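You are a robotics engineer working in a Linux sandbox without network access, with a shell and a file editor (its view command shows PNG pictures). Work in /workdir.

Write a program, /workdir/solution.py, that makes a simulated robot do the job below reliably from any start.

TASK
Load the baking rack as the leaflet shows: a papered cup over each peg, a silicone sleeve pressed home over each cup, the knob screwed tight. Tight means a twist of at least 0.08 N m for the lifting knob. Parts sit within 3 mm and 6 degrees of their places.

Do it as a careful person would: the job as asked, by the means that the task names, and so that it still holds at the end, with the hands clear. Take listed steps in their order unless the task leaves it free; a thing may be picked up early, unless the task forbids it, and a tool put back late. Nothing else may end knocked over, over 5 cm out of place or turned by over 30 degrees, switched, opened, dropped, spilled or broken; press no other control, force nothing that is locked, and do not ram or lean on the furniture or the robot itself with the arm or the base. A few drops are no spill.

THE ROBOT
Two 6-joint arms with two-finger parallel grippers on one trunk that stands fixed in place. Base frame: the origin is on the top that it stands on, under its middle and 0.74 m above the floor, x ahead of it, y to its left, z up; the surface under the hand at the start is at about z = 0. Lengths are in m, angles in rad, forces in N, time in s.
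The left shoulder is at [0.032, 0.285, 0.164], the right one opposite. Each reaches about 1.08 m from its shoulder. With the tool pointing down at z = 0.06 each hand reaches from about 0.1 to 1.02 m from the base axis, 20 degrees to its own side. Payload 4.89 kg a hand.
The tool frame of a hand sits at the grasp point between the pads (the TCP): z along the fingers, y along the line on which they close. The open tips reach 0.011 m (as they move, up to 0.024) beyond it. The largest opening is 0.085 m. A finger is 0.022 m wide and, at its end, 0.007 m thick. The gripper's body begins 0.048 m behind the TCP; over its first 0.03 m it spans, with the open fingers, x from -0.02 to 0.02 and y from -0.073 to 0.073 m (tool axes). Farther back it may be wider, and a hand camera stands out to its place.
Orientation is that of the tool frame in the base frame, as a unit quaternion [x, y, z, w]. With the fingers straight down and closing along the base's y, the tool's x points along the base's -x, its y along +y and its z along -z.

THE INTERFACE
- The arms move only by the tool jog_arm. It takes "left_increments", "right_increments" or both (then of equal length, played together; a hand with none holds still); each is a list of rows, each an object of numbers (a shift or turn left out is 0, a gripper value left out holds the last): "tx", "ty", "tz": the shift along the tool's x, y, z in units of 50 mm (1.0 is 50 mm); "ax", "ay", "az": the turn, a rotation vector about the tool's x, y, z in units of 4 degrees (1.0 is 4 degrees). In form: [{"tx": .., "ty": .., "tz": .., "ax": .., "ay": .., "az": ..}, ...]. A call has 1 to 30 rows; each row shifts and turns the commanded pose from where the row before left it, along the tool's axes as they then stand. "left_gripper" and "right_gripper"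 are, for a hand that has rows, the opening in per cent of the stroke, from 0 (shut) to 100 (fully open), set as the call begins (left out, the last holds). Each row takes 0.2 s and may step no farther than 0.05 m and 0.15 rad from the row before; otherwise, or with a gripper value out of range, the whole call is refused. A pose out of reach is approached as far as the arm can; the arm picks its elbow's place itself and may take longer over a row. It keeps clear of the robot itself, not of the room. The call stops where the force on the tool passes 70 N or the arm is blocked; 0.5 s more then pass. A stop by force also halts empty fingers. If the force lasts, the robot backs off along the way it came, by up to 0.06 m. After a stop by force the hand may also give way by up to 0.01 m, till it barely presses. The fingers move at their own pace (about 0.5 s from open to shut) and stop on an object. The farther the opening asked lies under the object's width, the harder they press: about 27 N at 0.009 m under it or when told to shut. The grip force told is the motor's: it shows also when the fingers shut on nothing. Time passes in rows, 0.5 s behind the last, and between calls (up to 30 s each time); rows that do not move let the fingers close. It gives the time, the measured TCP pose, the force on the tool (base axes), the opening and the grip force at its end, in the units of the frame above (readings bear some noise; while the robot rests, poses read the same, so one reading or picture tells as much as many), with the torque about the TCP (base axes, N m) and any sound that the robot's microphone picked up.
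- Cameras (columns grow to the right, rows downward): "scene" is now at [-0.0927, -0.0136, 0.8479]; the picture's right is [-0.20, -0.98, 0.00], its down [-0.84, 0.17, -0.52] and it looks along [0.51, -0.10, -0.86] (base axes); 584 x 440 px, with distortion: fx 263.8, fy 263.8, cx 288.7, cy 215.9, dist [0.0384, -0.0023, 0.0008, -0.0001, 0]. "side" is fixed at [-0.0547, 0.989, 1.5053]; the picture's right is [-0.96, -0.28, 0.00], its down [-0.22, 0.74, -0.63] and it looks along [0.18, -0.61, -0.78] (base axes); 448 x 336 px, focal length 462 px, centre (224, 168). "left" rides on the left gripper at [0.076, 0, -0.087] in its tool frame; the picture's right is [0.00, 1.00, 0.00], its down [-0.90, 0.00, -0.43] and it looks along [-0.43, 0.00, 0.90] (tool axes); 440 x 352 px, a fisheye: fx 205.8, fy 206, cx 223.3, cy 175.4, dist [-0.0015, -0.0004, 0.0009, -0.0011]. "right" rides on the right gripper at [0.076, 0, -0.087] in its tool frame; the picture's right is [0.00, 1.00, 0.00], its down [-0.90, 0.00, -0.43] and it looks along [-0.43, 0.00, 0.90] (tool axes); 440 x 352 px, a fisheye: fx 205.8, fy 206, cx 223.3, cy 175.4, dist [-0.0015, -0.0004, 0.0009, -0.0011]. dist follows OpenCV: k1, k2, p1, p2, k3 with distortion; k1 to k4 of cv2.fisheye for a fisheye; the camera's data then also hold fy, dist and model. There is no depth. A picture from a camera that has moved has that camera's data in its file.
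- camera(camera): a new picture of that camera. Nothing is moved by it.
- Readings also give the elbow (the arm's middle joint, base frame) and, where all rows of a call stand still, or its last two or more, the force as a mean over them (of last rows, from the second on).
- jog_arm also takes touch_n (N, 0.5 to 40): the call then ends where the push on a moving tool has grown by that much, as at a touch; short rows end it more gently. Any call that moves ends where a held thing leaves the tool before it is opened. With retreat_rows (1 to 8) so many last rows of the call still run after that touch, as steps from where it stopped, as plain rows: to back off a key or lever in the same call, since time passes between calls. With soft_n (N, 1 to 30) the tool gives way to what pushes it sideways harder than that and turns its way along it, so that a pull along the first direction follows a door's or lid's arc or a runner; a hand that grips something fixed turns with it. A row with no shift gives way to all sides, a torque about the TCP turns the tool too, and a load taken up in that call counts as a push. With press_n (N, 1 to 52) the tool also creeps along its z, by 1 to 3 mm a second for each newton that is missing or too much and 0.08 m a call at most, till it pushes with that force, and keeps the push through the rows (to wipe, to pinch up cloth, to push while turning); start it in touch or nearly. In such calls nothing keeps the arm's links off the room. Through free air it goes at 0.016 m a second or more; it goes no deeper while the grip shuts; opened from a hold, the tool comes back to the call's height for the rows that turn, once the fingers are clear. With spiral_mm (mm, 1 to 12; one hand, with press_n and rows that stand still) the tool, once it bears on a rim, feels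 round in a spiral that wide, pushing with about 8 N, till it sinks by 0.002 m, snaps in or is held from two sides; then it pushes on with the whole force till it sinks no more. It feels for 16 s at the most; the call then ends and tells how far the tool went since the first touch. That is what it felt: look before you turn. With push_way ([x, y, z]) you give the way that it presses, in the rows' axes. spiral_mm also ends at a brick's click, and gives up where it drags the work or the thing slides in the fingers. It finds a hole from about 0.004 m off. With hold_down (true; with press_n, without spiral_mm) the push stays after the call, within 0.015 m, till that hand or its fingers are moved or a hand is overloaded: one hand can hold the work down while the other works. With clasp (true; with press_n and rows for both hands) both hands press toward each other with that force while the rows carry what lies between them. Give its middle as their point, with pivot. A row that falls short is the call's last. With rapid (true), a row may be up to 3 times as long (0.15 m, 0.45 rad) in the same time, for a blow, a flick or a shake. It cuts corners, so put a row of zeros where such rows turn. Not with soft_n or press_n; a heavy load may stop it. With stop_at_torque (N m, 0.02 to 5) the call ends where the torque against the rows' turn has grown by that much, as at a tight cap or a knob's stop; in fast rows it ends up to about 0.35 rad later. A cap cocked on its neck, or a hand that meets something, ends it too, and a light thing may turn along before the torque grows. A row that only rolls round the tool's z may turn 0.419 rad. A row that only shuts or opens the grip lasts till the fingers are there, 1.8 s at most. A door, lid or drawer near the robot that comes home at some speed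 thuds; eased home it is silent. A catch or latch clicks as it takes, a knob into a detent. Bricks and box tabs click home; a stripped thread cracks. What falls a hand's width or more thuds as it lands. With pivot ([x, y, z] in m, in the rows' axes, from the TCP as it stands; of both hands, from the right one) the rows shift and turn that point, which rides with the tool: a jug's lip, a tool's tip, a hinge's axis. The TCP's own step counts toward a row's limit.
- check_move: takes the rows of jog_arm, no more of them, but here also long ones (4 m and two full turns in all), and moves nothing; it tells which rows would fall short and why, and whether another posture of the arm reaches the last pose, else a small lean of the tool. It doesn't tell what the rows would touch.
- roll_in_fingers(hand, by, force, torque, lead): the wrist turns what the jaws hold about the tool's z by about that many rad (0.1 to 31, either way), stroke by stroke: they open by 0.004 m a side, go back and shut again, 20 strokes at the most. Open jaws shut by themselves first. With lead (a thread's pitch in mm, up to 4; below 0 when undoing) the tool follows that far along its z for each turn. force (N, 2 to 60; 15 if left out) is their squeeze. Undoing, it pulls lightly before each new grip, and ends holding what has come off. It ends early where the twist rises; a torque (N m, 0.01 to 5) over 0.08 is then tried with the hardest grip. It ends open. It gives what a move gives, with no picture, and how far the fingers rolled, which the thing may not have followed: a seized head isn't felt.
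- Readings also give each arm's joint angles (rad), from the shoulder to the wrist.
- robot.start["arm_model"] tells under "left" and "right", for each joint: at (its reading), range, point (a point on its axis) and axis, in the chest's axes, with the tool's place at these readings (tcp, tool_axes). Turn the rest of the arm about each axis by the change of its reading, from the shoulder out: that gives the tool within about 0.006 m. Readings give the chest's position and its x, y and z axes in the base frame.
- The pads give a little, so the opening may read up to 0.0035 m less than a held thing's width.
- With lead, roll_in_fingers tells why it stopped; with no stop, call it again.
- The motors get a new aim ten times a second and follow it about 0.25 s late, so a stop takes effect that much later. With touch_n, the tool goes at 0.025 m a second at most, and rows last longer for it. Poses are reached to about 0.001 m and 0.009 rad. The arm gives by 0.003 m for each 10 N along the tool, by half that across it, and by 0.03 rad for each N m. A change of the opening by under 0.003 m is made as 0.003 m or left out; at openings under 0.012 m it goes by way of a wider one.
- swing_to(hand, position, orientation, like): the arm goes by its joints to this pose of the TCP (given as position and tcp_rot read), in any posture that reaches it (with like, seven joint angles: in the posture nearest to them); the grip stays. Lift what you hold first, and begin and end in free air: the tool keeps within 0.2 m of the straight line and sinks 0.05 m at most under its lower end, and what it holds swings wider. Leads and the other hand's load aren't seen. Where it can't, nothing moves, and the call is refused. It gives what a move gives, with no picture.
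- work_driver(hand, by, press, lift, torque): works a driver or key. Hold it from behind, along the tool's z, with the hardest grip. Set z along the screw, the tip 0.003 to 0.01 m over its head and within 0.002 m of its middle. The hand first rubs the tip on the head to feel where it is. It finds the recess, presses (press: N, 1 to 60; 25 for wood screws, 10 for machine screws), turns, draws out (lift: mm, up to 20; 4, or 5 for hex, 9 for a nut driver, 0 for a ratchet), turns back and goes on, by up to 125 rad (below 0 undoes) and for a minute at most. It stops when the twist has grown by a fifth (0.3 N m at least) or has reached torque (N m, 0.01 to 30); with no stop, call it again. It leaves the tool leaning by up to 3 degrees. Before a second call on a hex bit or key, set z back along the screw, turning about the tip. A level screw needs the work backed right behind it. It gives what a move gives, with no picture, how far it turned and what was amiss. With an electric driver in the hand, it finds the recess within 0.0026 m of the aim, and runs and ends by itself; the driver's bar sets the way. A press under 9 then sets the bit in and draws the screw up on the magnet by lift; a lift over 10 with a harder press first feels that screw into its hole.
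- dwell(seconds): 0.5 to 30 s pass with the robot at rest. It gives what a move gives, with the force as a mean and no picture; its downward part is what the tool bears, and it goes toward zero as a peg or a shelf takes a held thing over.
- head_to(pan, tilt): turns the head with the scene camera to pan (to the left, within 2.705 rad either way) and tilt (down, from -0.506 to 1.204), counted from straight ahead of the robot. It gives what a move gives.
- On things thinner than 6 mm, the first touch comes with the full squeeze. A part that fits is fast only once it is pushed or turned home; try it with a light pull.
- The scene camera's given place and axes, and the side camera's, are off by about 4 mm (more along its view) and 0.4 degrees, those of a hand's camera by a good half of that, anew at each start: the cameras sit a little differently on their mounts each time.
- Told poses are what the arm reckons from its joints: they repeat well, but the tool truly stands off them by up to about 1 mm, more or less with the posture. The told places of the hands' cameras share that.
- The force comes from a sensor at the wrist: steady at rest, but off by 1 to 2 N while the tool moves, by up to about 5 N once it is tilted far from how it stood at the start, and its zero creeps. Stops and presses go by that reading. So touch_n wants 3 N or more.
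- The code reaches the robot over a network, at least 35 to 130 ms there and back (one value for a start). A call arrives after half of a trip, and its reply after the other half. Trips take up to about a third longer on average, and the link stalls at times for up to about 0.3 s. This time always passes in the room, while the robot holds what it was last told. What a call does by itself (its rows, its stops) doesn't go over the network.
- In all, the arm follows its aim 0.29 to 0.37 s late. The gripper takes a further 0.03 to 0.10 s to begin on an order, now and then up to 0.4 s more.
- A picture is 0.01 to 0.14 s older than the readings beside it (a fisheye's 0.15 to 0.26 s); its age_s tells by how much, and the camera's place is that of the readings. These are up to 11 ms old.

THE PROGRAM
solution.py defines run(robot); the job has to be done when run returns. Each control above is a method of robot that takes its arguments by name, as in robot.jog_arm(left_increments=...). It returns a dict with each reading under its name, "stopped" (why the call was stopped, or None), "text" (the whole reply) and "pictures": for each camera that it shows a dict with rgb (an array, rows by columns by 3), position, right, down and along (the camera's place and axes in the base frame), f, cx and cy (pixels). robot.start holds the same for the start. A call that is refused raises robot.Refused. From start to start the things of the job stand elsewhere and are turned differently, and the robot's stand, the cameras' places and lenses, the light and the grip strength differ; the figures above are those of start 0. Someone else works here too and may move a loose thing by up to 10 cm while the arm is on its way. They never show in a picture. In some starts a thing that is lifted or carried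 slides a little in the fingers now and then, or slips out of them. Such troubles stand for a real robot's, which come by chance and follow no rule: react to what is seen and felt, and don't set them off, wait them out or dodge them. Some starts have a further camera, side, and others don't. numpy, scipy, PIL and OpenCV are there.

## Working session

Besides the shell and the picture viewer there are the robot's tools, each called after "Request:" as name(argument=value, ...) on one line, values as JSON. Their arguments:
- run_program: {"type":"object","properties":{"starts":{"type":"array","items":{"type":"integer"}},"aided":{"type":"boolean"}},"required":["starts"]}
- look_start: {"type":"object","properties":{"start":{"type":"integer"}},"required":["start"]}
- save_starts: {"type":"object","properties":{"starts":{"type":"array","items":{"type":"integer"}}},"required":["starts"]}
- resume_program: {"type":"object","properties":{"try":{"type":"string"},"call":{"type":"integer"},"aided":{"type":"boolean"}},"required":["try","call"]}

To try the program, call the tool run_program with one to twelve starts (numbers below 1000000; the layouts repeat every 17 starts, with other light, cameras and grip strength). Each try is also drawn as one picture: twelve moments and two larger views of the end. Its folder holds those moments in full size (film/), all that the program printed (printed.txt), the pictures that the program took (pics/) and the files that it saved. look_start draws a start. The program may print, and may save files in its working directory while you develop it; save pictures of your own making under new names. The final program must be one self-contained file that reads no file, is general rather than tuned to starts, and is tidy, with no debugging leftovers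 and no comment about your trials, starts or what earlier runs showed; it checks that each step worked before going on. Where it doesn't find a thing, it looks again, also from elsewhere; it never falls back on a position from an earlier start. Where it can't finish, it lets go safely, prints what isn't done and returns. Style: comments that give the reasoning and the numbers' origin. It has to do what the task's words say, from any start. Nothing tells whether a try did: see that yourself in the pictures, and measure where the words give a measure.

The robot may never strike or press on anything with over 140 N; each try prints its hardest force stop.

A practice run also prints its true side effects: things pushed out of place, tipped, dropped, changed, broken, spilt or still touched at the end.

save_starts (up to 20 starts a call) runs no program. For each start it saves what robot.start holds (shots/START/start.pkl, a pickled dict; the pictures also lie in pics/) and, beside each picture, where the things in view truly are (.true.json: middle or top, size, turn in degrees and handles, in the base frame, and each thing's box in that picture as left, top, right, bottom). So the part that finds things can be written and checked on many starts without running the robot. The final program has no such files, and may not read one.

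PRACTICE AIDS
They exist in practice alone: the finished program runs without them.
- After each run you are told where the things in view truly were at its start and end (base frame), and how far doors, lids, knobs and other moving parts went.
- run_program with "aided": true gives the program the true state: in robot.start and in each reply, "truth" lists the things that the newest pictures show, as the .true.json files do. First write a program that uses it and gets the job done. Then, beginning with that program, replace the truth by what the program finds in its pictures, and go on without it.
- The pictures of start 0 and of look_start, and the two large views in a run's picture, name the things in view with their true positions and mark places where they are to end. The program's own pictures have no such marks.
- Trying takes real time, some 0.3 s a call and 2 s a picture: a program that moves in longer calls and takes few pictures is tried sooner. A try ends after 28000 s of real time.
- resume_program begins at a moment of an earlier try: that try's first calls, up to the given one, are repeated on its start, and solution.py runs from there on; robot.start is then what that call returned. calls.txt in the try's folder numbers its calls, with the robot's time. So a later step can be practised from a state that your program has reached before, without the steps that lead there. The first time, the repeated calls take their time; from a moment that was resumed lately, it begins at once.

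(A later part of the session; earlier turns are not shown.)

Request:
run_program(starts=[1024,1025,1026,1027,1028,1029,1030,1031,1032,1033,1034,1035])

```text
start 1024: the program ran to its end; ended at 620 s after 351 calls; force stops 0; side effects: none; picture: runs/041_start1024/film.png
truly, at the start (base frame, m): papered shot cup middle [0.38, 0.147, 0.039], turned -105.0 degrees; papered shot cup middle [0.421, 0.225, 0.039], turned -174.0 degrees; papered shot cup middle [0.327, 0.366, 0.019], turned 167.0 degrees; papered shot cup middle [0.35, 0.26, 0.039], turned -3.0 degrees; silicone sleeve middle [0.278, -0.202, 0.037], turned -97.0 degrees; silicone sleeve middle [0.411, -0.248, 0.037], turned -163.0 degrees; silicone sleeve middle [0.17, -0.232, 0.031], turned 70.0 degrees; silicone sleeve middle [0.167, -0.092, 0.031], turned -54.0 degrees; lifting knob middle [0.342, -0.136, 0.022], turned -123.0 degrees; baking rack leaflet middle [0.613, 0.031, 0.133], turned -88.0 degrees; baking rack middle [0.31, 0.0, 0.061], turned -90.0 degrees; baking work board middle [0.31, 0.0, 0.006], turned -90.0 degrees
truly, at the end (base frame, m): papered shot cup middle [0.347, 0.04, 0.048], turned -166.0 degrees; papered shot cup middle [0.272, 0.038, 0.048], turned 21.0 degrees; papered shot cup middle [0.272, -0.037, 0.048], turned -121.0 degrees; papered shot cup middle [0.348, -0.036, 0.048], turned -49.0 degrees; silicone sleeve middle [0.272, -0.037, 0.046], turned -67.0 degrees; silicone sleeve middle [0.348, -0.036, 0.046], turned 140.0 degrees; silicone sleeve middle [0.347, 0.04, 0.046], turned -31.0 degrees; silicone sleeve middle [0.272, 0.038, 0.046], turned -39.0 degrees; lifting knob middle [0.31, 0.001, 0.112], turned 51.0 degrees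; baking rack leaflet middle [0.613, 0.031, 0.133], turned -88.0 degrees
The rack is loaded.

start 1025: the program ran to its end; ended at 608 s after 332 calls; force stops 0; side effects: none; picture: runs/041_start1025/film.png
truly, at the start (base frame, m): papered shot cup middle [0.296, 0.325, 0.039], turned -58.0 degrees; papered shot cup middle [0.402, 0.222, 0.039], turned -179.0 degrees; papered shot cup middle [0.303, 0.148, 0.039], turned 146.0 degrees; papered shot cup middle [0.157, 0.167, 0.019], turned -96.0 degrees; silicone sleeve middle [0.411, -0.298, 0.037], turned -88.0 degrees; silicone sleeve middle [0.289, -0.375, 0.026], turned 105.0 degrees; silicone sleeve middle [0.442, -0.2, 0.032], turned 137.0 degrees; silicone sleeve middle [0.322, -0.19, 0.037], turned 108.0 degrees; lifting knob middle [0.241, -0.214, 0.022], turned -103.0 degrees; baking rack leaflet middle [0.6, 0.028, 0.133], turned -93.0 degrees; baking rack middle [0.31, 0.0, 0.061], turned -90.0 degrees; baking work board middle [0.31, 0.0, 0.006], turned -90.0 degrees
truly, at the end (base frame, m): papered shot cup middle [0.348, -0.038, 0.048], turned -101.0 degrees; papered shot cup middle [0.273, 0.039, 0.048], turned 56.0 degrees; papered shot cup middle [0.349, 0.039, 0.048], turned 71.0 degrees; papered shot cup middle [0.273, -0.037, 0.048], turned -123.0 degrees; silicone sleeve middle [0.348, -0.038, 0.046], turned -139.0 degrees; silicone sleeve middle [0.273, 0.039, 0.046], turned 149.0 degrees; silicone sleeve middle [0.349, 0.039, 0.046], turned -166.0 degrees; silicone sleeve middle [0.273, -0.037, 0.046], turned 134.0 degrees; lifting knob middle [0.31, 0.0, 0.112], turned 59.0 degrees; baking rack leaflet middle [0.6, 0.028, 0.133], turned -93.0 degrees
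The rack is loaded.

start 1026: the program ran to its end; ended at 751 s after 424 calls; force stops 0; side effects: none; picture: runs/041_start1026/film.png
truly, at the start (base frame, m): papered shot cup middle [0.109, 0.188, 0.019], turned -77.0 degrees; papered shot cup middle [0.357, 0.246, 0.039], turned -55.0 degrees; papered shot cup middle [0.401, 0.09, 0.032], turned -144.0 degrees; papered shot cup middle [0.31, 0.149, 0.039], turned -97.0 degrees; silicone sleeve middle [0.127, -0.23, 0.032], turned -18.0 degrees; silicone sleeve middle [0.402, -0.17, 0.026], turned -154.0 degrees; silicone sleeve middle [0.235, -0.195, 0.037], turned -148.0 degrees; silicone sleeve middle [0.35, -0.357, 0.031], turned -97.0 degrees; lifting knob middle [0.273, -0.392, 0.011], turned -150.0 degrees; baking rack leaflet middle [0.561, -0.015, 0.133], turned -90.0 degrees; baking rack middle [0.26, 0.0, 0.061], turned -90.0 degrees; baking work board middle [0.26, 0.0, 0.006], turned -90.0 degrees
truly, at the end (base frame, m): papered shot cup middle [0.22, -0.038, 0.048], turned -55.0 degrees; papered shot cup middle [0.22, 0.036, 0.048], turned 3.0 degrees; papered shot cup middle [0.296, -0.04, 0.048], turned 171.0 degrees; papered shot cup middle [0.297, 0.037, 0.048], turned 158.0 degrees; silicone sleeve middle [0.297, 0.037, 0.046], turned -54.0 degrees; silicone sleeve middle [0.296, -0.04, 0.046], turned 140.0 degrees; silicone sleeve middle [0.22, -0.038, 0.046], turned -152.0 degrees; silicone sleeve middle [0.22, 0.036, 0.046], turned -56.0 degrees; lifting knob middle [0.258, -0.001, 0.112], turned 58.0 degrees; baking rack leaflet middle [0.561, -0.015, 0.133], turned -90.0 degrees
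Mishap: the knob slipped out of the right hand.
The rack is loaded.

start 1027: the program ran to its end; ended at 583 s after 350 calls; force stops 0; side effects: none; picture: runs/041_start1027/film.png
truly, at the start (base frame, m): papered shot cup middle [0.223, 0.324, 0.039], turned -22.0 degrees; papered shot cup middle [0.224, 0.223, 0.039], turned -44.0 degrees; papered shot cup middle [0.241, -0.173, 0.039], turned -126.0 degrees; papered shot cup middle [0.42, 0.137, 0.039], turned 140.0 degrees; silicone sleeve middle [0.403, -0.313, 0.037], turned 168.0 degrees; silicone sleeve middle [0.325, -0.284, 0.037], turned -9.0 degrees; silicone sleeve middle [0.363, -0.2, 0.037], turned 78.0 degrees; silicone sleeve middle [0.183, -0.292, 0.034], turned 21.0 degrees; lifting knob middle [0.267, -0.358, 0.011], turned -134.0 degrees; baking rack leaflet middle [0.592, -0.04, 0.133], turned -84.0 degrees; baking rack middle [0.31, 0.0, 0.061], turned -90.0 degrees; baking work board middle [0.31, 0.0, 0.006], turned -90.0 degrees
truly, at the end (base frame, m): papered shot cup middle [0.349, -0.037, 0.048], turned -7.0 degrees; papered shot cup middle [0.272, 0.038, 0.048], turned 14.0 degrees; papered shot cup middle [0.274, -0.038, 0.048], turned -143.0 degrees; papered shot cup middle [0.349, 0.039, 0.048], turned 52.0 degrees; silicone sleeve middle [0.272, 0.038, 0.046], turned -130.0 degrees; silicone sleeve middle [0.349, -0.037, 0.046], turned -47.0 degrees; silicone sleeve middle [0.274, -0.038, 0.046], turned 108.0 degrees; silicone sleeve middle [0.349, 0.039, 0.046], turned 8.0 degrees; lifting knob middle [0.311, 0.001, 0.112], turned 24.0 degrees; baking rack leaflet middle [0.592, -0.04, 0.133], turned -84.0 degrees
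The rack is loaded.

start 1028: the program ran to its end; ended at 568 s after 315 calls; force stops 0; side effects: none; picture: runs/041_start1028/film.png
truly, at the start (base frame, m): papered shot cup middle [0.199, 0.257, 0.039], turned -112.0 degrees; papered shot cup middle [0.405, 0.271, 0.028], turned 123.0 degrees; papered shot cup middle [0.343, 0.348, 0.039], turned 145.0 degrees; papered shot cup middle [0.34, 0.428, 0.039], turned -6.0 degrees; silicone sleeve middle [0.189, -0.083, 0.037], turned 96.0 degrees; silicone sleeve middle [0.257, -0.296, 0.026], turned 93.0 degrees; silicone sleeve middle [0.221, -0.216, 0.037], turned 53.0 degrees; silicone sleeve middle [0.392, -0.112, 0.032], turned 129.0 degrees; lifting knob middle [0.34, -0.25, 0.011], turned -64.0 degrees; baking rack leaflet middle [0.564, 0.085, 0.133], turned -86.0 degrees
truly, at the end (base frame, m): papered shot cup middle [0.223, 0.139, 0.048], turned 144.0 degrees; papered shot cup middle [0.298, 0.139, 0.048], turned 167.0 degrees; papered shot cup middle [0.222, 0.062, 0.048], turned 101.0 degrees; papered shot cup middle [0.298, 0.063, 0.048], turned -170.0 degrees; silicone sleeve middle [0.222, 0.062, 0.046], turned -160.0 degrees; silicone sleeve middle [0.223, 0.139, 0.046], turned 145.0 degrees; silicone sleeve middle [0.298, 0.063, 0.046], turned 128.0 degrees; silicone sleeve middle [0.298, 0.139, 0.046], turned 172.0 degrees; lifting knob middle [0.26, 0.101, 0.112], turned -118.0 degrees; baking rack leaflet middle [0.564, 0.085, 0.133], turned -86.0 degrees
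The rack is loaded.

start 1029: the program ran to its end; ended at 687 s after 408 calls; force stops 0; side effects: none; picture: runs/041_start1029/film.png
truly, at the start (base frame, m): papered shot cup middle [0.155, 0.198, 0.019], turned -100.0 degrees; papered shot cup middle [0.454, 0.203, 0.028], turned 79.0 degrees; papered shot cup middle [0.334, 0.317, 0.039], turned -22.0 degrees; papered shot cup middle [0.37, 0.145, 0.039], turned 127.0 degrees; silicone sleeve middle [0.382, -0.165, 0.037], turned 85.0 degrees; silicone sleeve middle [0.344, -0.309, 0.037], turned -37.0 degrees; silicone sleeve middle [0.257, -0.349, 0.032], turned -29.0 degrees; silicone sleeve middle [0.458, -0.179, 0.026], turned 178.0 degrees; lifting knob middle [0.15, -0.109, 0.011], turned -106.0 degrees; baking rack leaflet middle [0.617, 0.01, 0.133], turned -89.0 degrees; baking rack middle [0.31, 0.0, 0.061], turned -90.0 degrees
truly, at the end (base frame, m): papered shot cup middle [0.272, -0.035, 0.048], turned -143.0 degrees; papered shot cup middle [0.273, 0.04, 0.048], turned 33.0 degrees; papered shot cup middle [0.348, -0.035, 0.048], turned -67.0 degrees; papered shot cup middle [0.348, 0.04, 0.048], turned 51.0 degrees; silicone sleeve middle [0.348, -0.035, 0.046], turned 20.0 degrees; silicone sleeve middle [0.348, 0.04, 0.046], turned 3.0 degrees; silicone sleeve middle [0.273, 0.04, 0.046], turned 55.0 degrees; silicone sleeve middle [0.272, -0.035, 0.046], turned -60.0 degrees; lifting knob middle [0.31, 0.002, 0.112], turned -6.0 degrees; baking rack leaflet middle [0.617, 0.01, 0.133], turned -89.0 degrees
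The rack is loaded.

start 1030: the program ran to its end; ended at 637 s after 366 calls; force stops 0; side effects: none; picture: runs/041_start1030/film.png
truly, at the start (base frame, m): papered shot cup middle [0.41, 0.215, 0.039], turned -102.0 degrees; papered shot cup middle [0.38, 0.303, 0.039], turned -93.0 degrees; papered shot cup middle [0.358, -0.078, 0.039], turned 110.0 degrees; papered shot cup middle [0.169, 0.231, 0.032], turned 151.0 degrees; silicone sleeve middle [0.17, -0.199, 0.031], turned -40.0 degrees; silicone sleeve middle [0.258, -0.307, 0.026], turned -178.0 degrees; silicone sleeve middle [0.456, -0.134, 0.026], turned 78.0 degrees; silicone sleeve middle [0.385, -0.319, 0.026], turned 77.0 degrees; lifting knob middle [0.248, -0.116, 0.022], turned -118.0 degrees; baking rack leaflet middle [0.613, 0.047, 0.133], turned -91.0 degrees; baking rack middle [0.31, 0.05, 0.061], turned -90.0 degrees; baking work board middle [0.31, 0.05, 0.006], turned -90.0 degrees
truly, at the end (base frame, m): papered shot cup middle [0.349, 0.089, 0.048], turned -41.0 degrees; papered shot cup middle [0.274, 0.09, 0.048], turned -138.0 degrees; papered shot cup middle [0.349, 0.014, 0.048], turned -172.0 degrees; papered shot cup middle [0.273, 0.014, 0.048], turned 80.0 degrees; silicone sleeve middle [0.274, 0.09, 0.046], turned 21.0 degrees; silicone sleeve middle [0.273, 0.014, 0.046], turned -61.0 degrees; silicone sleeve middle [0.349, 0.014, 0.046], turned 19.0 degrees; silicone sleeve middle [0.349, 0.089, 0.046], turned 164.0 degrees; lifting knob middle [0.311, 0.051, 0.112], turned -45.0 degrees; baking rack leaflet middle [0.613, 0.047, 0.133], turned -91.0 degrees
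Mishap: the cup is not where it was seen.
The rack is loaded.

start 1031: the program ran to its end; ended at 722 s after 399 calls; force stops 0; side effects: none; picture: runs/041_start1031/film.png
truly, at the start (base frame, m): papered shot cup middle [0.405, 0.105, 0.019], turned -86.0 degrees; papered shot cup middle [0.146, 0.186, 0.039], turned 36.0 degrees; papered shot cup middle [0.352, 0.263, 0.039], turned -161.0 degrees; papered shot cup middle [0.271, 0.272, 0.039], turned -175.0 degrees; silicone sleeve middle [0.408, -0.282, 0.026], turned -84.0 degrees; silicone sleeve middle [0.31, -0.198, 0.037], turned 62.0 degrees; silicone sleeve middle [0.27, -0.288, 0.037], turned 100.0 degrees; silicone sleeve middle [0.173, -0.325, 0.037], turned 46.0 degrees; lifting knob middle [0.152, -0.205, 0.022], turned -63.0 degrees; baking rack leaflet middle [0.527, -0.024, 0.133], turned -91.0 degrees; baking rack middle [0.26, -0.05, 0.061], turned -90.0 degrees; baking work board middle [0.26, -0.05, 0.006], turned -90.0 degrees
truly, at the end (base frame, m): papered shot cup middle [0.221, -0.089, 0.048], turned -32.0 degrees; papered shot cup middle [0.222, -0.013, 0.048], turned 22.0 degrees; papered shot cup middle [0.297, -0.089, 0.048], turned 65.0 degrees; papered shot cup middle [0.298, -0.014, 0.048], turned 78.0 degrees; silicone sleeve middle [0.298, -0.014, 0.046], turned -147.0 degrees; silicone sleeve middle [0.297, -0.089, 0.046], turned 162.0 degrees; silicone sleeve middle [0.222, -0.013, 0.046], turned 133.0 degrees; silicone sleeve middle [0.221, -0.089, 0.046], turned 89.0 degrees; lifting knob middle [0.26, -0.051, 0.112], turned 99.0 degrees; baking rack leaflet middle [0.527, -0.024, 0.133], turned -91.0 degrees
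The rack is loaded.

start 1032: the program ran to its end; ended at 597 s after 340 calls; force stops 0; side effects: none; picture: runs/041_start1032/film.png
truly, at the start (base frame, m): papered shot cup middle [0.409, 0.248, 0.039], turned -132.0 degrees; papered shot cup middle [0.258, 0.421, 0.039], turned 153.0 degrees; papered shot cup middle [0.244, 0.339, 0.039], turned -68.0 degrees; papered shot cup middle [0.36, 0.415, 0.039], turned -47.0 degrees; silicone sleeve middle [0.333, -0.16, 0.037], turned -152.0 degrees; silicone sleeve middle [0.451, -0.035, 0.031], turned 120.0 degrees; silicone sleeve middle [0.231, -0.054, 0.037], turned -36.0 degrees; silicone sleeve middle [0.235, -0.205, 0.037], turned 106.0 degrees; lifting knob middle [0.306, -0.249, 0.011], turned -76.0 degrees; baking rack leaflet middle [0.615, 0.045, 0.133], turned -87.0 degrees; baking rack middle [0.31, 0.1, 0.061], turned -90.0 degrees
truly, at the end (base frame, m): papered shot cup middle [0.349, 0.137, 0.048], turned -72.0 degrees; papered shot cup middle [0.271, 0.062, 0.048], turned 49.0 degrees; papered shot cup middle [0.271, 0.137, 0.048], turned 115.0 degrees; papered shot cup middle [0.348, 0.063, 0.048], turned -118.0 degrees; silicone sleeve middle [0.348, 0.063, 0.046], turned -24.0 degrees; silicone sleeve middle [0.349, 0.137, 0.046], turned 69.0 degrees; silicone sleeve middle [0.271, 0.062, 0.046], turned -46.0 degrees; silicone sleeve middle [0.271, 0.137, 0.046], turned -159.0 degrees; lifting knob middle [0.31, 0.1, 0.112], turned -134.0 degrees; baking rack leaflet middle [0.615, 0.045, 0.133], turned -87.0 degrees
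Mishap: the sleeve is not where it was seen.
The rack is loaded.

start 1033: the program ran to its end; ended at 626 s after 348 calls; force stops 0; side effects: none; picture: runs/041_start1033/film.png
truly, at the start (base frame, m): papered shot cup middle [0.175, 0.361, 0.033], turned 78.0 degrees; papered shot cup middle [0.421, 0.271, 0.039], turned 174.0 degrees; papered shot cup middle [0.452, 0.002, 0.032], turned 124.0 degrees; papered shot cup middle [0.331, 0.382, 0.039], turned -146.0 degrees; silicone sleeve middle [0.356, -0.281, 0.026], turned 177.0 degrees; silicone sleeve middle [0.219, -0.243, 0.033], turned -32.0 degrees; silicone sleeve middle [0.178, -0.034, 0.032], turned -16.0 degrees; silicone sleeve middle [0.438, -0.122, 0.033], turned -97.0 degrees; lifting knob middle [0.26, -0.032, 0.022], turned 67.0 degrees; baking rack leaflet middle [0.615, 0.057, 0.133], turned -90.0 degrees
truly, at the end (base frame, m): papered shot cup middle [0.272, 0.065, 0.048], turned 18.0 degrees; papered shot cup middle [0.347, 0.14, 0.048], turned -141.0 degrees; papered shot cup middle [0.348, 0.064, 0.048], turned 75.0 degrees; papered shot cup middle [0.272, 0.141, 0.048], turned 79.0 degrees; silicone sleeve middle [0.272, 0.065, 0.046], turned -121.0 degrees; silicone sleeve middle [0.272, 0.141, 0.046], turned -17.0 degrees; silicone sleeve middle [0.348, 0.064, 0.046], turned -76.0 degrees; silicone sleeve middle [0.347, 0.14, 0.046], turned -49.0 degrees; lifting knob middle [0.309, 0.101, 0.112], turned 143.0 degrees; baking rack leaflet middle [0.615, 0.057, 0.133], turned -90.0 degrees
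The rack is loaded.

start 1034: the program ran to its end; ended at 684 s after 378 calls; force stops 0; side effects: none; picture: runs/041_start1034/film.png
truly, at the start (base frame, m): papered shot cup middle [0.391, 0.313, 0.039], turned -104.0 degrees; papered shot cup middle [0.158, 0.208, 0.019], turned 97.0 degrees; papered shot cup middle [0.29, 0.191, 0.039], turned -53.0 degrees; papered shot cup middle [0.281, 0.328, 0.039], turned -162.0 degrees; silicone sleeve middle [0.174, -0.258, 0.032], turned -144.0 degrees; silicone sleeve middle [0.45, -0.222, 0.031], turned -176.0 degrees; silicone sleeve middle [0.309, -0.175, 0.037], turned -31.0 degrees; silicone sleeve middle [0.446, -0.129, 0.032], turned -78.0 degrees; lifting knob middle [0.27, -0.315, 0.022], turned -155.0 degrees; baking rack leaflet middle [0.603, -0.022, 0.133], turned -90.0 degrees; baking rack middle [0.31, 0.0, 0.061], turned -90.0 degrees; baking work board middle [0.31, 0.0, 0.006], turned -90.0 degrees
truly, at the end (base frame, m): papered shot cup middle [0.349, 0.037, 0.048], turned -57.0 degrees; papered shot cup middle [0.349, -0.038, 0.048], turned 25.0 degrees; papered shot cup middle [0.273, 0.038, 0.048], turned -66.0 degrees; papered shot cup middle [0.274, -0.039, 0.048], turned 137.0 degrees; silicone sleeve middle [0.273, 0.038, 0.046], turned -94.0 degrees; silicone sleeve middle [0.349, 0.037, 0.046], turned -123.0 degrees; silicone sleeve middle [0.274, -0.039, 0.046], turned -23.0 degrees; silicone sleeve middle [0.349, -0.038, 0.046], turned -131.0 degrees; lifting knob middle [0.31, 0.0, 0.112], turned 38.0 degrees; baking rack leaflet middle [0.603, -0.022, 0.133], turned -90.0 degrees
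Mishap: the sleeve is not where it was seen.
The rack is loaded.

start 1035: the program ran to its end; ended at 613 s after 364 calls; force stops 0; side effects: none; picture: runs/041_start1035/film.png
truly, at the start (base frame, m): papered shot cup middle [0.283, 0.311, 0.039], turned 1.0 degrees; papered shot cup middle [0.46, 0.077, 0.028], turned 66.0 degrees; papered shot cup middle [0.148, 0.234, 0.019], turned 59.0 degrees; papered shot cup middle [0.334, 0.139, 0.039], turned 118.0 degrees; silicone sleeve middle [0.406, -0.277, 0.037], turned -75.0 degrees; silicone sleeve middle [0.306, -0.398, 0.026], turned -178.0 degrees; silicone sleeve middle [0.172, -0.168, 0.031], turned 55.0 degrees; silicone sleeve middle [0.313, -0.181, 0.037], turned 11.0 degrees; lifting knob middle [0.44, -0.174, 0.013], turned 57.0 degrees; baking rack leaflet middle [0.604, 0.029, 0.133], turned -90.0 degrees; baking rack middle [0.31, 0.0, 0.061], turned -90.0 degrees
truly, at the end (base frame, m): papered shot cup middle [0.271, 0.038, 0.048], turned -27.0 degrees; papered shot cup middle [0.348, -0.036, 0.048], turned 5.0 degrees; papered shot cup middle [0.272, -0.036, 0.048], turned 128.0 degrees; papered shot cup middle [0.348, 0.04, 0.048], turned 41.0 degrees; silicone sleeve middle [0.348, -0.036, 0.046], turned -122.0 degrees; silicone sleeve middle [0.271, 0.038, 0.046], turned -49.0 degrees; silicone sleeve middle [0.348, 0.04, 0.046], turned -6.0 degrees; silicone sleeve middle [0.272, -0.036, 0.046], turned 30.0 degrees; lifting knob middle [0.31, 0.001, 0.112], turned -110.0 degrees; baking rack leaflet middle [0.604, 0.029, 0.133], turned -90.0 degrees
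The rack is loaded.
```

View /workdir/runs/041_start1026/film.png

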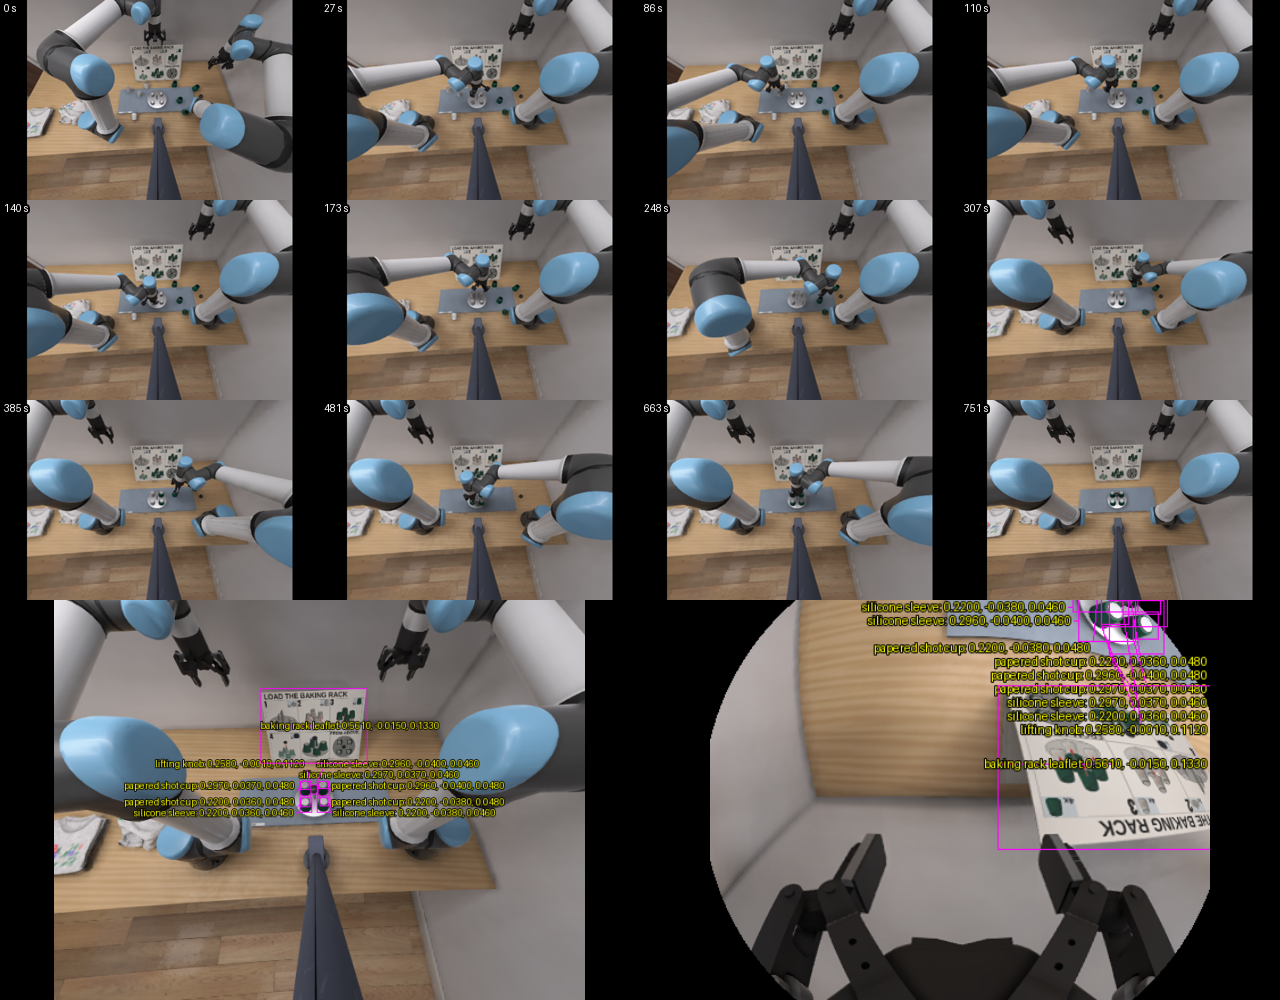

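Request:
run_program(starts=[1036,1037,1038,1039,1040,1041,1042,1043,1044,1045,1046,1047])

```text
start 1036: the program ran to its end; ended at 711 s after 393 calls; force stops 0; side effects: none; picture: runs/042_start1036/film.png
truly, at the start (base frame, m): papered shot cup middle [0.45, 0.008, 0.033], turned 109.0 degrees; papered shot cup middle [0.318, 0.417, 0.039], turned 5.0 degrees; papered shot cup middle [0.471, 0.298, 0.019], turned 69.0 degrees; papered shot cup middle [0.359, 0.243, 0.039], turned 170.0 degrees; silicone sleeve middle [0.17, -0.031, 0.031], turned -113.0 degrees; silicone sleeve middle [0.363, -0.194, 0.037], turned -107.0 degrees; silicone sleeve middle [0.238, -0.199, 0.037], turned -100.0 degrees; silicone sleeve middle [0.452, -0.103, 0.026], turned 95.0 degrees; lifting knob middle [0.321, -0.273, 0.011], turned 48.0 degrees; baking rack leaflet middle [0.595, 0.112, 0.133], turned -90.0 degrees; baking rack middle [0.31, 0.1, 0.061], turned -90.0 degrees; baking work board middle [0.31, 0.1, 0.006], turned -90.0 degrees
truly, at the end (base frame, m): papered shot cup middle [0.35, 0.061, 0.048], turned 66.0 degrees; papered shot cup middle [0.273, 0.136, 0.048], turned -68.0 degrees; papered shot cup middle [0.274, 0.061, 0.048], turned -158.0 degrees; papered shot cup middle [0.35, 0.137, 0.048], turned 139.0 degrees; silicone sleeve middle [0.35, 0.137, 0.046], turned 121.0 degrees; silicone sleeve middle [0.274, 0.061, 0.046], turned -1.0 degrees; silicone sleeve middle [0.273, 0.136, 0.046], turned 8.0 degrees; silicone sleeve middle [0.35, 0.061, 0.046], turned -158.0 degrees; lifting knob middle [0.311, 0.099, 0.112], turned -102.0 degrees; baking rack leaflet middle [0.595, 0.112, 0.133], turned -90.0 degrees
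Mishap: the cup slipped out of the left hand.
The rack is loaded.

start 1037: the program ran to its end; ended at 599 s after 347 calls; force stops 0; side effects: none; picture: runs/042_start1037/film.png
truly, at the start (base frame, m): papered shot cup middle [0.206, 0.29, 0.039], turned 83.0 degrees; papered shot cup middle [0.173, 0.187, 0.033], turned 163.0 degrees; papered shot cup middle [0.35, 0.322, 0.039], turned -124.0 degrees; papered shot cup middle [0.337, 0.241, 0.039], turned -60.0 degrees; silicone sleeve middle [0.24, -0.15, 0.037], turned -170.0 degrees; silicone sleeve middle [0.452, -0.087, 0.026], turned -127.0 degrees; silicone sleeve middle [0.33, -0.358, 0.026], turned -92.0 degrees; silicone sleeve middle [0.446, -0.268, 0.032], turned 160.0 degrees; lifting knob middle [0.231, -0.347, 0.011], turned -10.0 degrees; baking rack leaflet middle [0.618, -0.069, 0.133], turned -91.0 degrees; baking rack middle [0.31, 0.0, 0.061], turned -90.0 degrees; baking work board middle [0.31, 0.0, 0.006], turned -90.0 degrees
truly, at the end (base frame, m): papered shot cup middle [0.273, 0.038, 0.048], turned -56.0 degrees; papered shot cup middle [0.272, -0.038, 0.048], turned 58.0 degrees; papered shot cup middle [0.349, -0.039, 0.048], turned -168.0 degrees; papered shot cup middle [0.35, 0.037, 0.048], turned -135.0 degrees; silicone sleeve middle [0.272, -0.038, 0.046], turned 121.0 degrees; silicone sleeve middle [0.349, -0.039, 0.046], turned -64.0 degrees; silicone sleeve middle [0.273, 0.038, 0.046], turned -128.0 degrees; silicone sleeve middle [0.35, 0.037, 0.046], turned -157.0 degrees; lifting knob middle [0.31, 0.0, 0.112], turned -170.0 degrees; baking rack leaflet middle [0.618, -0.069, 0.133], turned -91.0 degrees
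Mishap: the cup slipped out of the left hand.
The rack is loaded.

start 1038: the program ran to its end; ended at 696 s after 399 calls; force stops 0; side effects: none; picture: runs/042_start1038/film.png
truly, at the start (base frame, m): papered shot cup middle [0.3, 0.227, 0.039], turned 119.0 degrees; papered shot cup middle [0.457, 0.262, 0.028], turned -97.0 degrees; papered shot cup middle [0.368, 0.3, 0.039], turned -157.0 degrees; papered shot cup middle [0.241, 0.312, 0.039], turned -160.0 degrees; silicone sleeve middle [0.438, -0.172, 0.033], turned 145.0 degrees; silicone sleeve middle [0.181, -0.24, 0.033], turned -147.0 degrees; silicone sleeve middle [0.4, -0.276, 0.037], turned 129.0 degrees; silicone sleeve middle [0.274, -0.135, 0.037], turned -114.0 degrees; lifting knob middle [0.173, -0.147, 0.011], turned -61.0 degrees; baking rack leaflet middle [0.61, 0.099, 0.133], turned -87.0 degrees; baking rack middle [0.31, 0.05, 0.061], turned -90.0 degrees; baking work board middle [0.31, 0.05, 0.006], turned -90.0 degrees
truly, at the end (base frame, m): papered shot cup middle [0.273, 0.087, 0.048], turned 90.0 degrees; papered shot cup middle [0.349, 0.089, 0.048], turned -53.0 degrees; papered shot cup middle [0.274, 0.012, 0.048], turned 177.0 degrees; papered shot cup middle [0.349, 0.013, 0.048], turned -175.0 degrees; silicone sleeve middle [0.349, 0.089, 0.046], turned -170.0 degrees; silicone sleeve middle [0.273, 0.087, 0.046], turned -87.0 degrees; silicone sleeve middle [0.349, 0.013, 0.046], turned 87.0 degrees; silicone sleeve middle [0.274, 0.012, 0.046], turned -163.0 degrees; lifting knob middle [0.311, 0.05, 0.112], turned -135.0 degrees; baking rack leaflet middle [0.61, 0.099, 0.133], turned -87.0 degrees
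Mishap: the fingers shut to 0 mm on the sleeve.
Mishap: the sleeve slipped out of the left hand.
The rack is loaded.

start 1039: the program ran to its end; ended at 684 s after 378 calls; force stops 0; side effects: none; picture: runs/042_start1039/film.png
truly, at the start (base frame, m): papered shot cup middle [0.47, 0.253, 0.032], turned 82.0 degrees; papered shot cup middle [0.347, 0.318, 0.039], turned -68.0 degrees; papered shot cup middle [0.31, 0.142, 0.039], turned -156.0 degrees; papered shot cup middle [0.247, 0.259, 0.039], turned -139.0 degrees; silicone sleeve middle [0.411, -0.129, 0.037], turned 169.0 degrees; silicone sleeve middle [0.419, -0.24, 0.037], turned 70.0 degrees; silicone sleeve middle [0.233, -0.316, 0.037], turned -57.0 degrees; silicone sleeve middle [0.207, -0.21, 0.037], turned -118.0 degrees; lifting knob middle [0.324, -0.342, 0.014], turned 43.0 degrees; baking rack leaflet middle [0.597, 0.057, 0.133], turned -86.0 degrees; baking rack middle [0.31, 0.0, 0.061], turned -90.0 degrees; baking work board middle [0.31, 0.0, 0.006], turned -90.0 degrees
truly, at the end (base frame, m): papered shot cup middle [0.271, -0.037, 0.048], turned 170.0 degrees; papered shot cup middle [0.347, -0.037, 0.048], turned -173.0 degrees; papered shot cup middle [0.271, 0.037, 0.048], turned -158.0 degrees; papered shot cup middle [0.346, 0.039, 0.048], turned -95.0 degrees; silicone sleeve middle [0.347, -0.037, 0.046], turned -81.0 degrees; silicone sleeve middle [0.346, 0.039, 0.046], turned 88.0 degrees; silicone sleeve middle [0.271, 0.037, 0.046], turned 116.0 degrees; silicone sleeve middle [0.271, -0.037, 0.046], turned -158.0 degrees; lifting knob middle [0.309, 0.0, 0.112], turned -143.0 degrees; baking rack leaflet middle [0.597, 0.057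, 0.133], turned -86.0 degrees
Mishap: the fingers shut to 0 mm on the cup.
The rack is loaded.

start 1040: the program ran to its end; ended at 664 s after 344 calls; force stops 0; side effects: none; picture: runs/042_start1040/film.png
truly, at the start (base frame, m): papered shot cup middle [0.358, 0.246, 0.039], turned -111.0 degrees; papered shot cup middle [0.294, 0.414, 0.039], turned -51.0 degrees; papered shot cup middle [0.102, 0.275, 0.019], turned 92.0 degrees; papered shot cup middle [0.371, 0.327, 0.039], turned 170.0 degrees; silicone sleeve middle [0.346, -0.202, 0.037], turned -5.0 degrees; silicone sleeve middle [0.235, -0.275, 0.026], turned 90.0 degrees; silicone sleeve middle [0.328, -0.052, 0.037], turned 114.0 degrees; silicone sleeve middle [0.168, -0.041, 0.037], turned -167.0 degrees; lifting knob middle [0.214, -0.19, 0.022], turned 79.0 degrees; baking rack leaflet middle [0.531, 0.132, 0.133], turned -96.0 degrees
truly, at the end (base frame, m): papered shot cup middle [0.299, 0.139, 0.048], turned 173.0 degrees; papered shot cup middle [0.299, 0.063, 0.048], turned -93.0 degrees; papered shot cup middle [0.222, 0.063, 0.048], turned -10.0 degrees; papered shot cup middle [0.223, 0.14, 0.048], turned -129.0 degrees; silicone sleeve middle [0.299, 0.139, 0.046], turned 0.0 degrees; silicone sleeve middle [0.223, 0.14, 0.046], turned 101.0 degrees; silicone sleeve middle [0.299, 0.063, 0.046], turned -160.0 degrees; silicone sleeve middle [0.222, 0.063, 0.046], turned -101.0 degrees; lifting knob middle [0.26, 0.101, 0.112], turned -39.0 degrees; baking rack leaflet middle [0.531, 0.132, 0.133], turned -96.0 degrees
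The rack is loaded.

start 1041: the program ran to its end; ended at 646 s after 367 calls; force stops 0; side effects: none; picture: runs/042_start1041/film.png
truly, at the start (base frame, m): papered shot cup middle [0.38, 0.147, 0.039], turned -105.0 degrees; papered shot cup middle [0.421, 0.225, 0.039], turned -174.0 degrees; papered shot cup middle [0.327, 0.366, 0.019], turned 167.0 degrees; papered shot cup middle [0.35, 0.26, 0.039], turned -3.0 degrees; silicone sleeve middle [0.278, -0.202, 0.037], turned -97.0 degrees; silicone sleeve middle [0.411, -0.248, 0.037], turned -163.0 degrees; silicone sleeve middle [0.17, -0.232, 0.031], turned 70.0 degrees; silicone sleeve middle [0.167, -0.092, 0.031], turned -54.0 degrees; lifting knob middle [0.342, -0.136, 0.022], turned -123.0 degrees; baking rack leaflet middle [0.613, 0.031, 0.133], turned -88.0 degrees
truly, at the end (base frame, m): papered shot cup middle [0.349, 0.037, 0.048], turned -170.0 degrees; papered shot cup middle [0.273, 0.037, 0.048], turned 152.0 degrees; papered shot cup middle [0.274, -0.039, 0.048], turned -122.0 degrees; papered shot cup middle [0.35, -0.038, 0.048], turned -48.0 degrees; silicone sleeve middle [0.274, -0.039, 0.046], turned -82.0 degrees; silicone sleeve middle [0.35, -0.038, 0.046], turned 136.0 degrees; silicone sleeve middle [0.349, 0.037, 0.046], turned -24.0 degrees; silicone sleeve middle [0.273, 0.037, 0.046], turned -85.0 degrees; lifting knob middle [0.311, 0.0, 0.112], turned 51.0 degrees; baking rack leaflet middle [0.613, 0.031, 0.133], turned -88.0 degrees
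Mishap: the cup slipped out of the left hand.
The rack is loaded.

start 1042: the program ran to its end; ended at 593 s after 320 calls; force stops 0; side effects: none; picture: runs/042_start1042/film.png
truly, at the start (base frame, m): papered shot cup middle [0.296, 0.325, 0.039], turned -58.0 degrees; papered shot cup middle [0.402, 0.222, 0.039], turned -179.0 degrees; papered shot cup middle [0.303, 0.148, 0.039], turned 146.0 degrees; papered shot cup middle [0.157, 0.167, 0.019], turned -96.0 degrees; silicone sleeve middle [0.411, -0.298, 0.037], turned -88.0 degrees; silicone sleeve middle [0.289, -0.375, 0.026], turned 105.0 degrees; silicone sleeve middle [0.442, -0.2, 0.032], turned 137.0 degrees; silicone sleeve middle [0.322, -0.19, 0.037], turned 108.0 degrees; lifting knob middle [0.241, -0.214, 0.022], turned -103.0 degrees; baking rack leaflet middle [0.6, 0.028, 0.133], turned -93.0 degrees; baking rack middle [0.31, 0.0, 0.061], turned -90.0 degrees; baking work board middle [0.31, 0.0, 0.006], turned -90.0 degrees
truly, at the end (base frame, m): papered shot cup middle [0.273, -0.038, 0.048], turned -102.0 degrees; papered shot cup middle [0.349, 0.038, 0.048], turned -119.0 degrees; papered shot cup middle [0.273, 0.039, 0.048], turned 131.0 degrees; papered shot cup middle [0.348, -0.037, 0.048], turned -109.0 degrees; silicone sleeve middle [0.348, -0.037, 0.046], turned -132.0 degrees; silicone sleeve middle [0.273, 0.039, 0.046], turned 153.0 degrees; silicone sleeve middle [0.349, 0.038, 0.046], turned -178.0 degrees; silicone sleeve middle [0.273, -0.038, 0.046], turned 140.0 degrees; lifting knob middle [0.31, 0.0, 0.112], turned 59.0 degrees; baking rack leaflet middle [0.6, 0.028, 0.133], turned -93.0 degrees
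The rack is loaded.

start 1043: the program ran to its end; ended at 654 s after 373 calls; force stops 0; side effects: none; picture: runs/042_start1043/film.png
truly, at the start (base frame, m): papered shot cup middle [0.109, 0.188, 0.019], turned -77.0 degrees; papered shot cup middle [0.357, 0.246, 0.039], turned -55.0 degrees; papered shot cup middle [0.401, 0.09, 0.032], turned -144.0 degrees; papered shot cup middle [0.31, 0.149, 0.039], turned -97.0 degrees; silicone sleeve middle [0.127, -0.23, 0.032], turned -18.0 degrees; silicone sleeve middle [0.402, -0.17, 0.026], turned -154.0 degrees; silicone sleeve middle [0.235, -0.195, 0.037], turned -148.0 degrees; silicone sleeve middle [0.35, -0.357, 0.031], turned -97.0 degrees; lifting knob middle [0.273, -0.392, 0.011], turned -150.0 degrees; baking rack leaflet middle [0.561, -0.015, 0.133], turned -90.0 degrees; baking rack middle [0.26, 0.0, 0.061], turned -90.0 degrees
truly, at the end (base frame, m): papered shot cup middle [0.221, -0.039, 0.048], turned 122.0 degrees; papered shot cup middle [0.222, 0.036, 0.048], turned -177.0 degrees; papered shot cup middle [0.297, -0.039, 0.048], turned 167.0 degrees; papered shot cup middle [0.298, 0.036, 0.048], turned -173.0 degrees; silicone sleeve middle [0.222, 0.036, 0.046], turned 24.0 degrees; silicone sleeve middle [0.297, -0.039, 0.046], turned 141.0 degrees; silicone sleeve middle [0.221, -0.039, 0.046], turned -153.0 degrees; silicone sleeve middle [0.298, 0.036, 0.046], turned -130.0 degrees; lifting knob middle [0.26, -0.001, 0.112], turned 44.0 degrees; baking rack leaflet middle [0.561, -0.015, 0.133], turned -90.0 degrees
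The rack is loaded.

start 1044: the program ran to its end; ended at 688 s after 377 calls; force stops 0; side effects: none; picture: runs/042_start1044/film.png
truly, at the start (base frame, m): papered shot cup middle [0.223, 0.324, 0.039], turned -22.0 degrees; papered shot cup middle [0.224, 0.223, 0.039], turned -44.0 degrees; papered shot cup middle [0.241, -0.173, 0.039], turned -126.0 degrees; papered shot cup middle [0.42, 0.137, 0.039], turned 140.0 degrees; silicone sleeve middle [0.403, -0.313, 0.037], turned 168.0 degrees; silicone sleeve middle [0.325, -0.284, 0.037], turned -9.0 degrees; silicone sleeve middle [0.363, -0.2, 0.037], turned 78.0 degrees; silicone sleeve middle [0.183, -0.292, 0.034], turned 20.0 degrees; lifting knob middle [0.267, -0.358, 0.011], turned -134.0 degrees; baking rack leaflet middle [0.592, -0.04, 0.133], turned -84.0 degrees; baking rack middle [0.31, 0.0, 0.061], turned -90.0 degrees; baking work board middle [0.31, 0.0, 0.006], turned -90.0 degrees
truly, at the end (base frame, m): papered shot cup middle [0.27, -0.038, 0.048], turned -97.0 degrees; papered shot cup middle [0.271, 0.037, 0.048], turned -61.0 degrees; papered shot cup middle [0.344, -0.04, 0.048], turned -66.0 degrees; papered shot cup middle [0.347, 0.036, 0.048], turned 48.0 degrees; silicone sleeve middle [0.271, 0.037, 0.046], turned -126.0 degrees; silicone sleeve middle [0.344, -0.04, 0.046], turned -36.0 degrees; silicone sleeve middle [0.27, -0.038, 0.046], turned 107.0 degrees; silicone sleeve middle [0.347, 0.036, 0.046], turned -5.0 degrees; lifting knob middle [0.308, -0.001, 0.112], turned 15.0 degrees; baking rack leaflet middle [0.592, -0.04, 0.133], turned -84.0 degrees
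Mishap: the cup is not where it was seen.
The rack is loaded.

start 1045: the program ran to its end; ended at 866 s after 480 calls; force stops 0; side effects: none; picture: runs/042_start1045/film.png
truly, at the start (base frame, m): papered shot cup middle [0.199, 0.257, 0.039], turned -112.0 degrees; papered shot cup middle [0.405, 0.271, 0.028], turned 123.0 degrees; papered shot cup middle [0.343, 0.348, 0.039], turned 145.0 degrees; papered shot cup middle [0.34, 0.428, 0.039], turned -6.0 degrees; silicone sleeve middle [0.189, -0.083, 0.037], turned 96.0 degrees; silicone sleeve middle [0.257, -0.296, 0.026], turned 93.0 degrees; silicone sleeve middle [0.221, -0.216, 0.037], turned 53.0 degrees; silicone sleeve middle [0.392, -0.112, 0.032], turned 129.0 degrees; lifting knob middle [0.34, -0.25, 0.011], turned -64.0 degrees; baking rack leaflet middle [0.564, 0.085, 0.133], turned -86.0 degrees; baking rack middle [0.26, 0.1, 0.061], turned -90.0 degrees; baking work board middle [0.26, 0.1, 0.006], turned -90.0 degrees
truly, at the end (base frame, m): papered shot cup middle [0.222, 0.138, 0.048], turned 129.0 degrees; papered shot cup middle [0.298, 0.062, 0.048], turned 39.0 degrees; papered shot cup middle [0.297, 0.139, 0.048], turned 115.0 degrees; papered shot cup middle [0.223, 0.062, 0.048], turned -67.0 degrees; silicone sleeve middle [0.223, 0.062, 0.046], turned -155.0 degrees; silicone sleeve middle [0.222, 0.138, 0.046], turned 141.0 degrees; silicone sleeve middle [0.298, 0.062, 0.046], turned 130.0 degrees; silicone sleeve middle [0.297, 0.139, 0.046], turned 167.0 degrees; lifting knob middle [0.26, 0.1, 0.112], turned 62.0 degrees; baking rack leaflet middle [0.564, 0.085, 0.133], turned -86.0 degrees
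Mishap: the cup slipped out of the left hand.
Mishap: the cup is not where it was seen.
Mishap: the cup slipped out of the left hand.
Mishap: the cup slipped out of the left hand.
The rack is loaded.

start 1046: the program ran to its end; ended at 701 s after 383 calls; force stops 0; side effects: none; picture: runs/042_start1046/film.png
truly, at the start (base frame, m): papered shot cup middle [0.155, 0.198, 0.019], turned -100.0 degrees; papered shot cup middle [0.454, 0.203, 0.028], turned 79.0 degrees; papered shot cup middle [0.334, 0.317, 0.039], turned -22.0 degrees; papered shot cup middle [0.37, 0.145, 0.039], turned 127.0 degrees; silicone sleeve middle [0.382, -0.165, 0.037], turned 85.0 degrees; silicone sleeve middle [0.344, -0.309, 0.037], turned -37.0 degrees; silicone sleeve middle [0.257, -0.349, 0.032], turned -29.0 degrees; silicone sleeve middle [0.458, -0.179, 0.026], turned 178.0 degrees; lifting knob middle [0.15, -0.109, 0.011], turned -106.0 degrees; baking rack leaflet middle [0.617, 0.01, 0.133], turned -89.0 degrees; baking rack middle [0.31, 0.0, 0.061], turned -90.0 degrees; baking work board middle [0.31, 0.0, 0.006], turned -90.0 degrees
truly, at the end (base frame, m): papered shot cup middle [0.274, -0.039, 0.048], turned -153.0 degrees; papered shot cup middle [0.274, 0.038, 0.048], turned 34.0 degrees; papered shot cup middle [0.349, -0.039, 0.048], turned -67.0 degrees; papered shot cup middle [0.349, 0.037, 0.048], turned 52.0 degrees; silicone sleeve middle [0.349, -0.039, 0.046], turned 19.0 degrees; silicone sleeve middle [0.349, 0.037, 0.046], turned 8.0 degrees; silicone sleeve middle [0.274, 0.038, 0.046], turned 57.0 degrees; silicone sleeve middle [0.274, -0.039, 0.046], turned -62.0 degrees; lifting knob middle [0.311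, 0.0, 0.112], turned -11.0 degrees; baking rack leaflet middle [0.617, 0.01, 0.133], turned -89.0 degrees
The rack is loaded.

start 1047: the program ran to its end; ended at 651 s after 354 calls; force stops 0; side effects: none; picture: runs/042_start1047/film.png
truly, at the start (base frame, m): papered shot cup middle [0.41, 0.215, 0.039], turned -102.0 degrees; papered shot cup middle [0.38, 0.303, 0.039], turned -93.0 degrees; papered shot cup middle [0.358, -0.078, 0.039], turned 110.0 degrees; papered shot cup middle [0.169, 0.231, 0.032], turned 151.0 degrees; silicone sleeve middle [0.17, -0.199, 0.031], turned -40.0 degrees; silicone sleeve middle [0.258, -0.307, 0.026], turned -178.0 degrees; silicone sleeve middle [0.456, -0.134, 0.026], turned 78.0 degrees; silicone sleeve middle [0.385, -0.319, 0.026], turned 77.0 degrees; lifting knob middle [0.248, -0.116, 0.022], turned -118.0 degrees; baking rack leaflet middle [0.613, 0.047, 0.133], turned -91.0 degrees; baking rack middle [0.31, 0.05, 0.061], turned -90.0 degrees; baking work board middle [0.31, 0.05, 0.006], turned -90.0 degrees
truly, at the end (base frame, m): papered shot cup middle [0.347, 0.089, 0.048], turned -42.0 degrees; papered shot cup middle [0.272, 0.09, 0.048], turned 146.0 degrees; papered shot cup middle [0.347, 0.013, 0.048], turned -172.0 degrees; papered shot cup middle [0.271, 0.014, 0.048], turned 79.0 degrees; silicone sleeve middle [0.272, 0.09, 0.046], turned 35.0 degrees; silicone sleeve middle [0.271, 0.014, 0.046], turned -57.0 degrees; silicone sleeve middle [0.347, 0.013, 0.046], turned 15.0 degrees; silicone sleeve middle [0.347, 0.089, 0.046], turned 166.0 degrees; lifting knob middle [0.309, 0.051, 0.112], turned -31.0 degrees; baking rack leaflet middle [0.613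, 0.047, 0.133], turned -91.0 degrees
The rack is loaded.
```

```bash
cd /workdir && cmp solution.py runs/042_start1047/solution.py && cmp solution.py runs/041_start1024/solution.py && echo same; cat runs/04[12]_start*/printed.txt | sort | uniq -c; grep -nE '\bopen\(|pickle|truth|import (os|sys|json)|TODO' solution.py
```

```text
same
      3 Mishap: the cup is not where it was seen.
      6 Mishap: the cup slipped out of the left hand.
      1 Mishap: the fingers shut to 0 mm on the cup.
      1 Mishap: the fingers shut to 0 mm on the sleeve.
      1 Mishap: the knob slipped out of the right hand.
      2 Mishap: the sleeve is not where it was seen.
      1 Mishap: the sleeve slipped out of the left hand.
     24 The rack is loaded.
```

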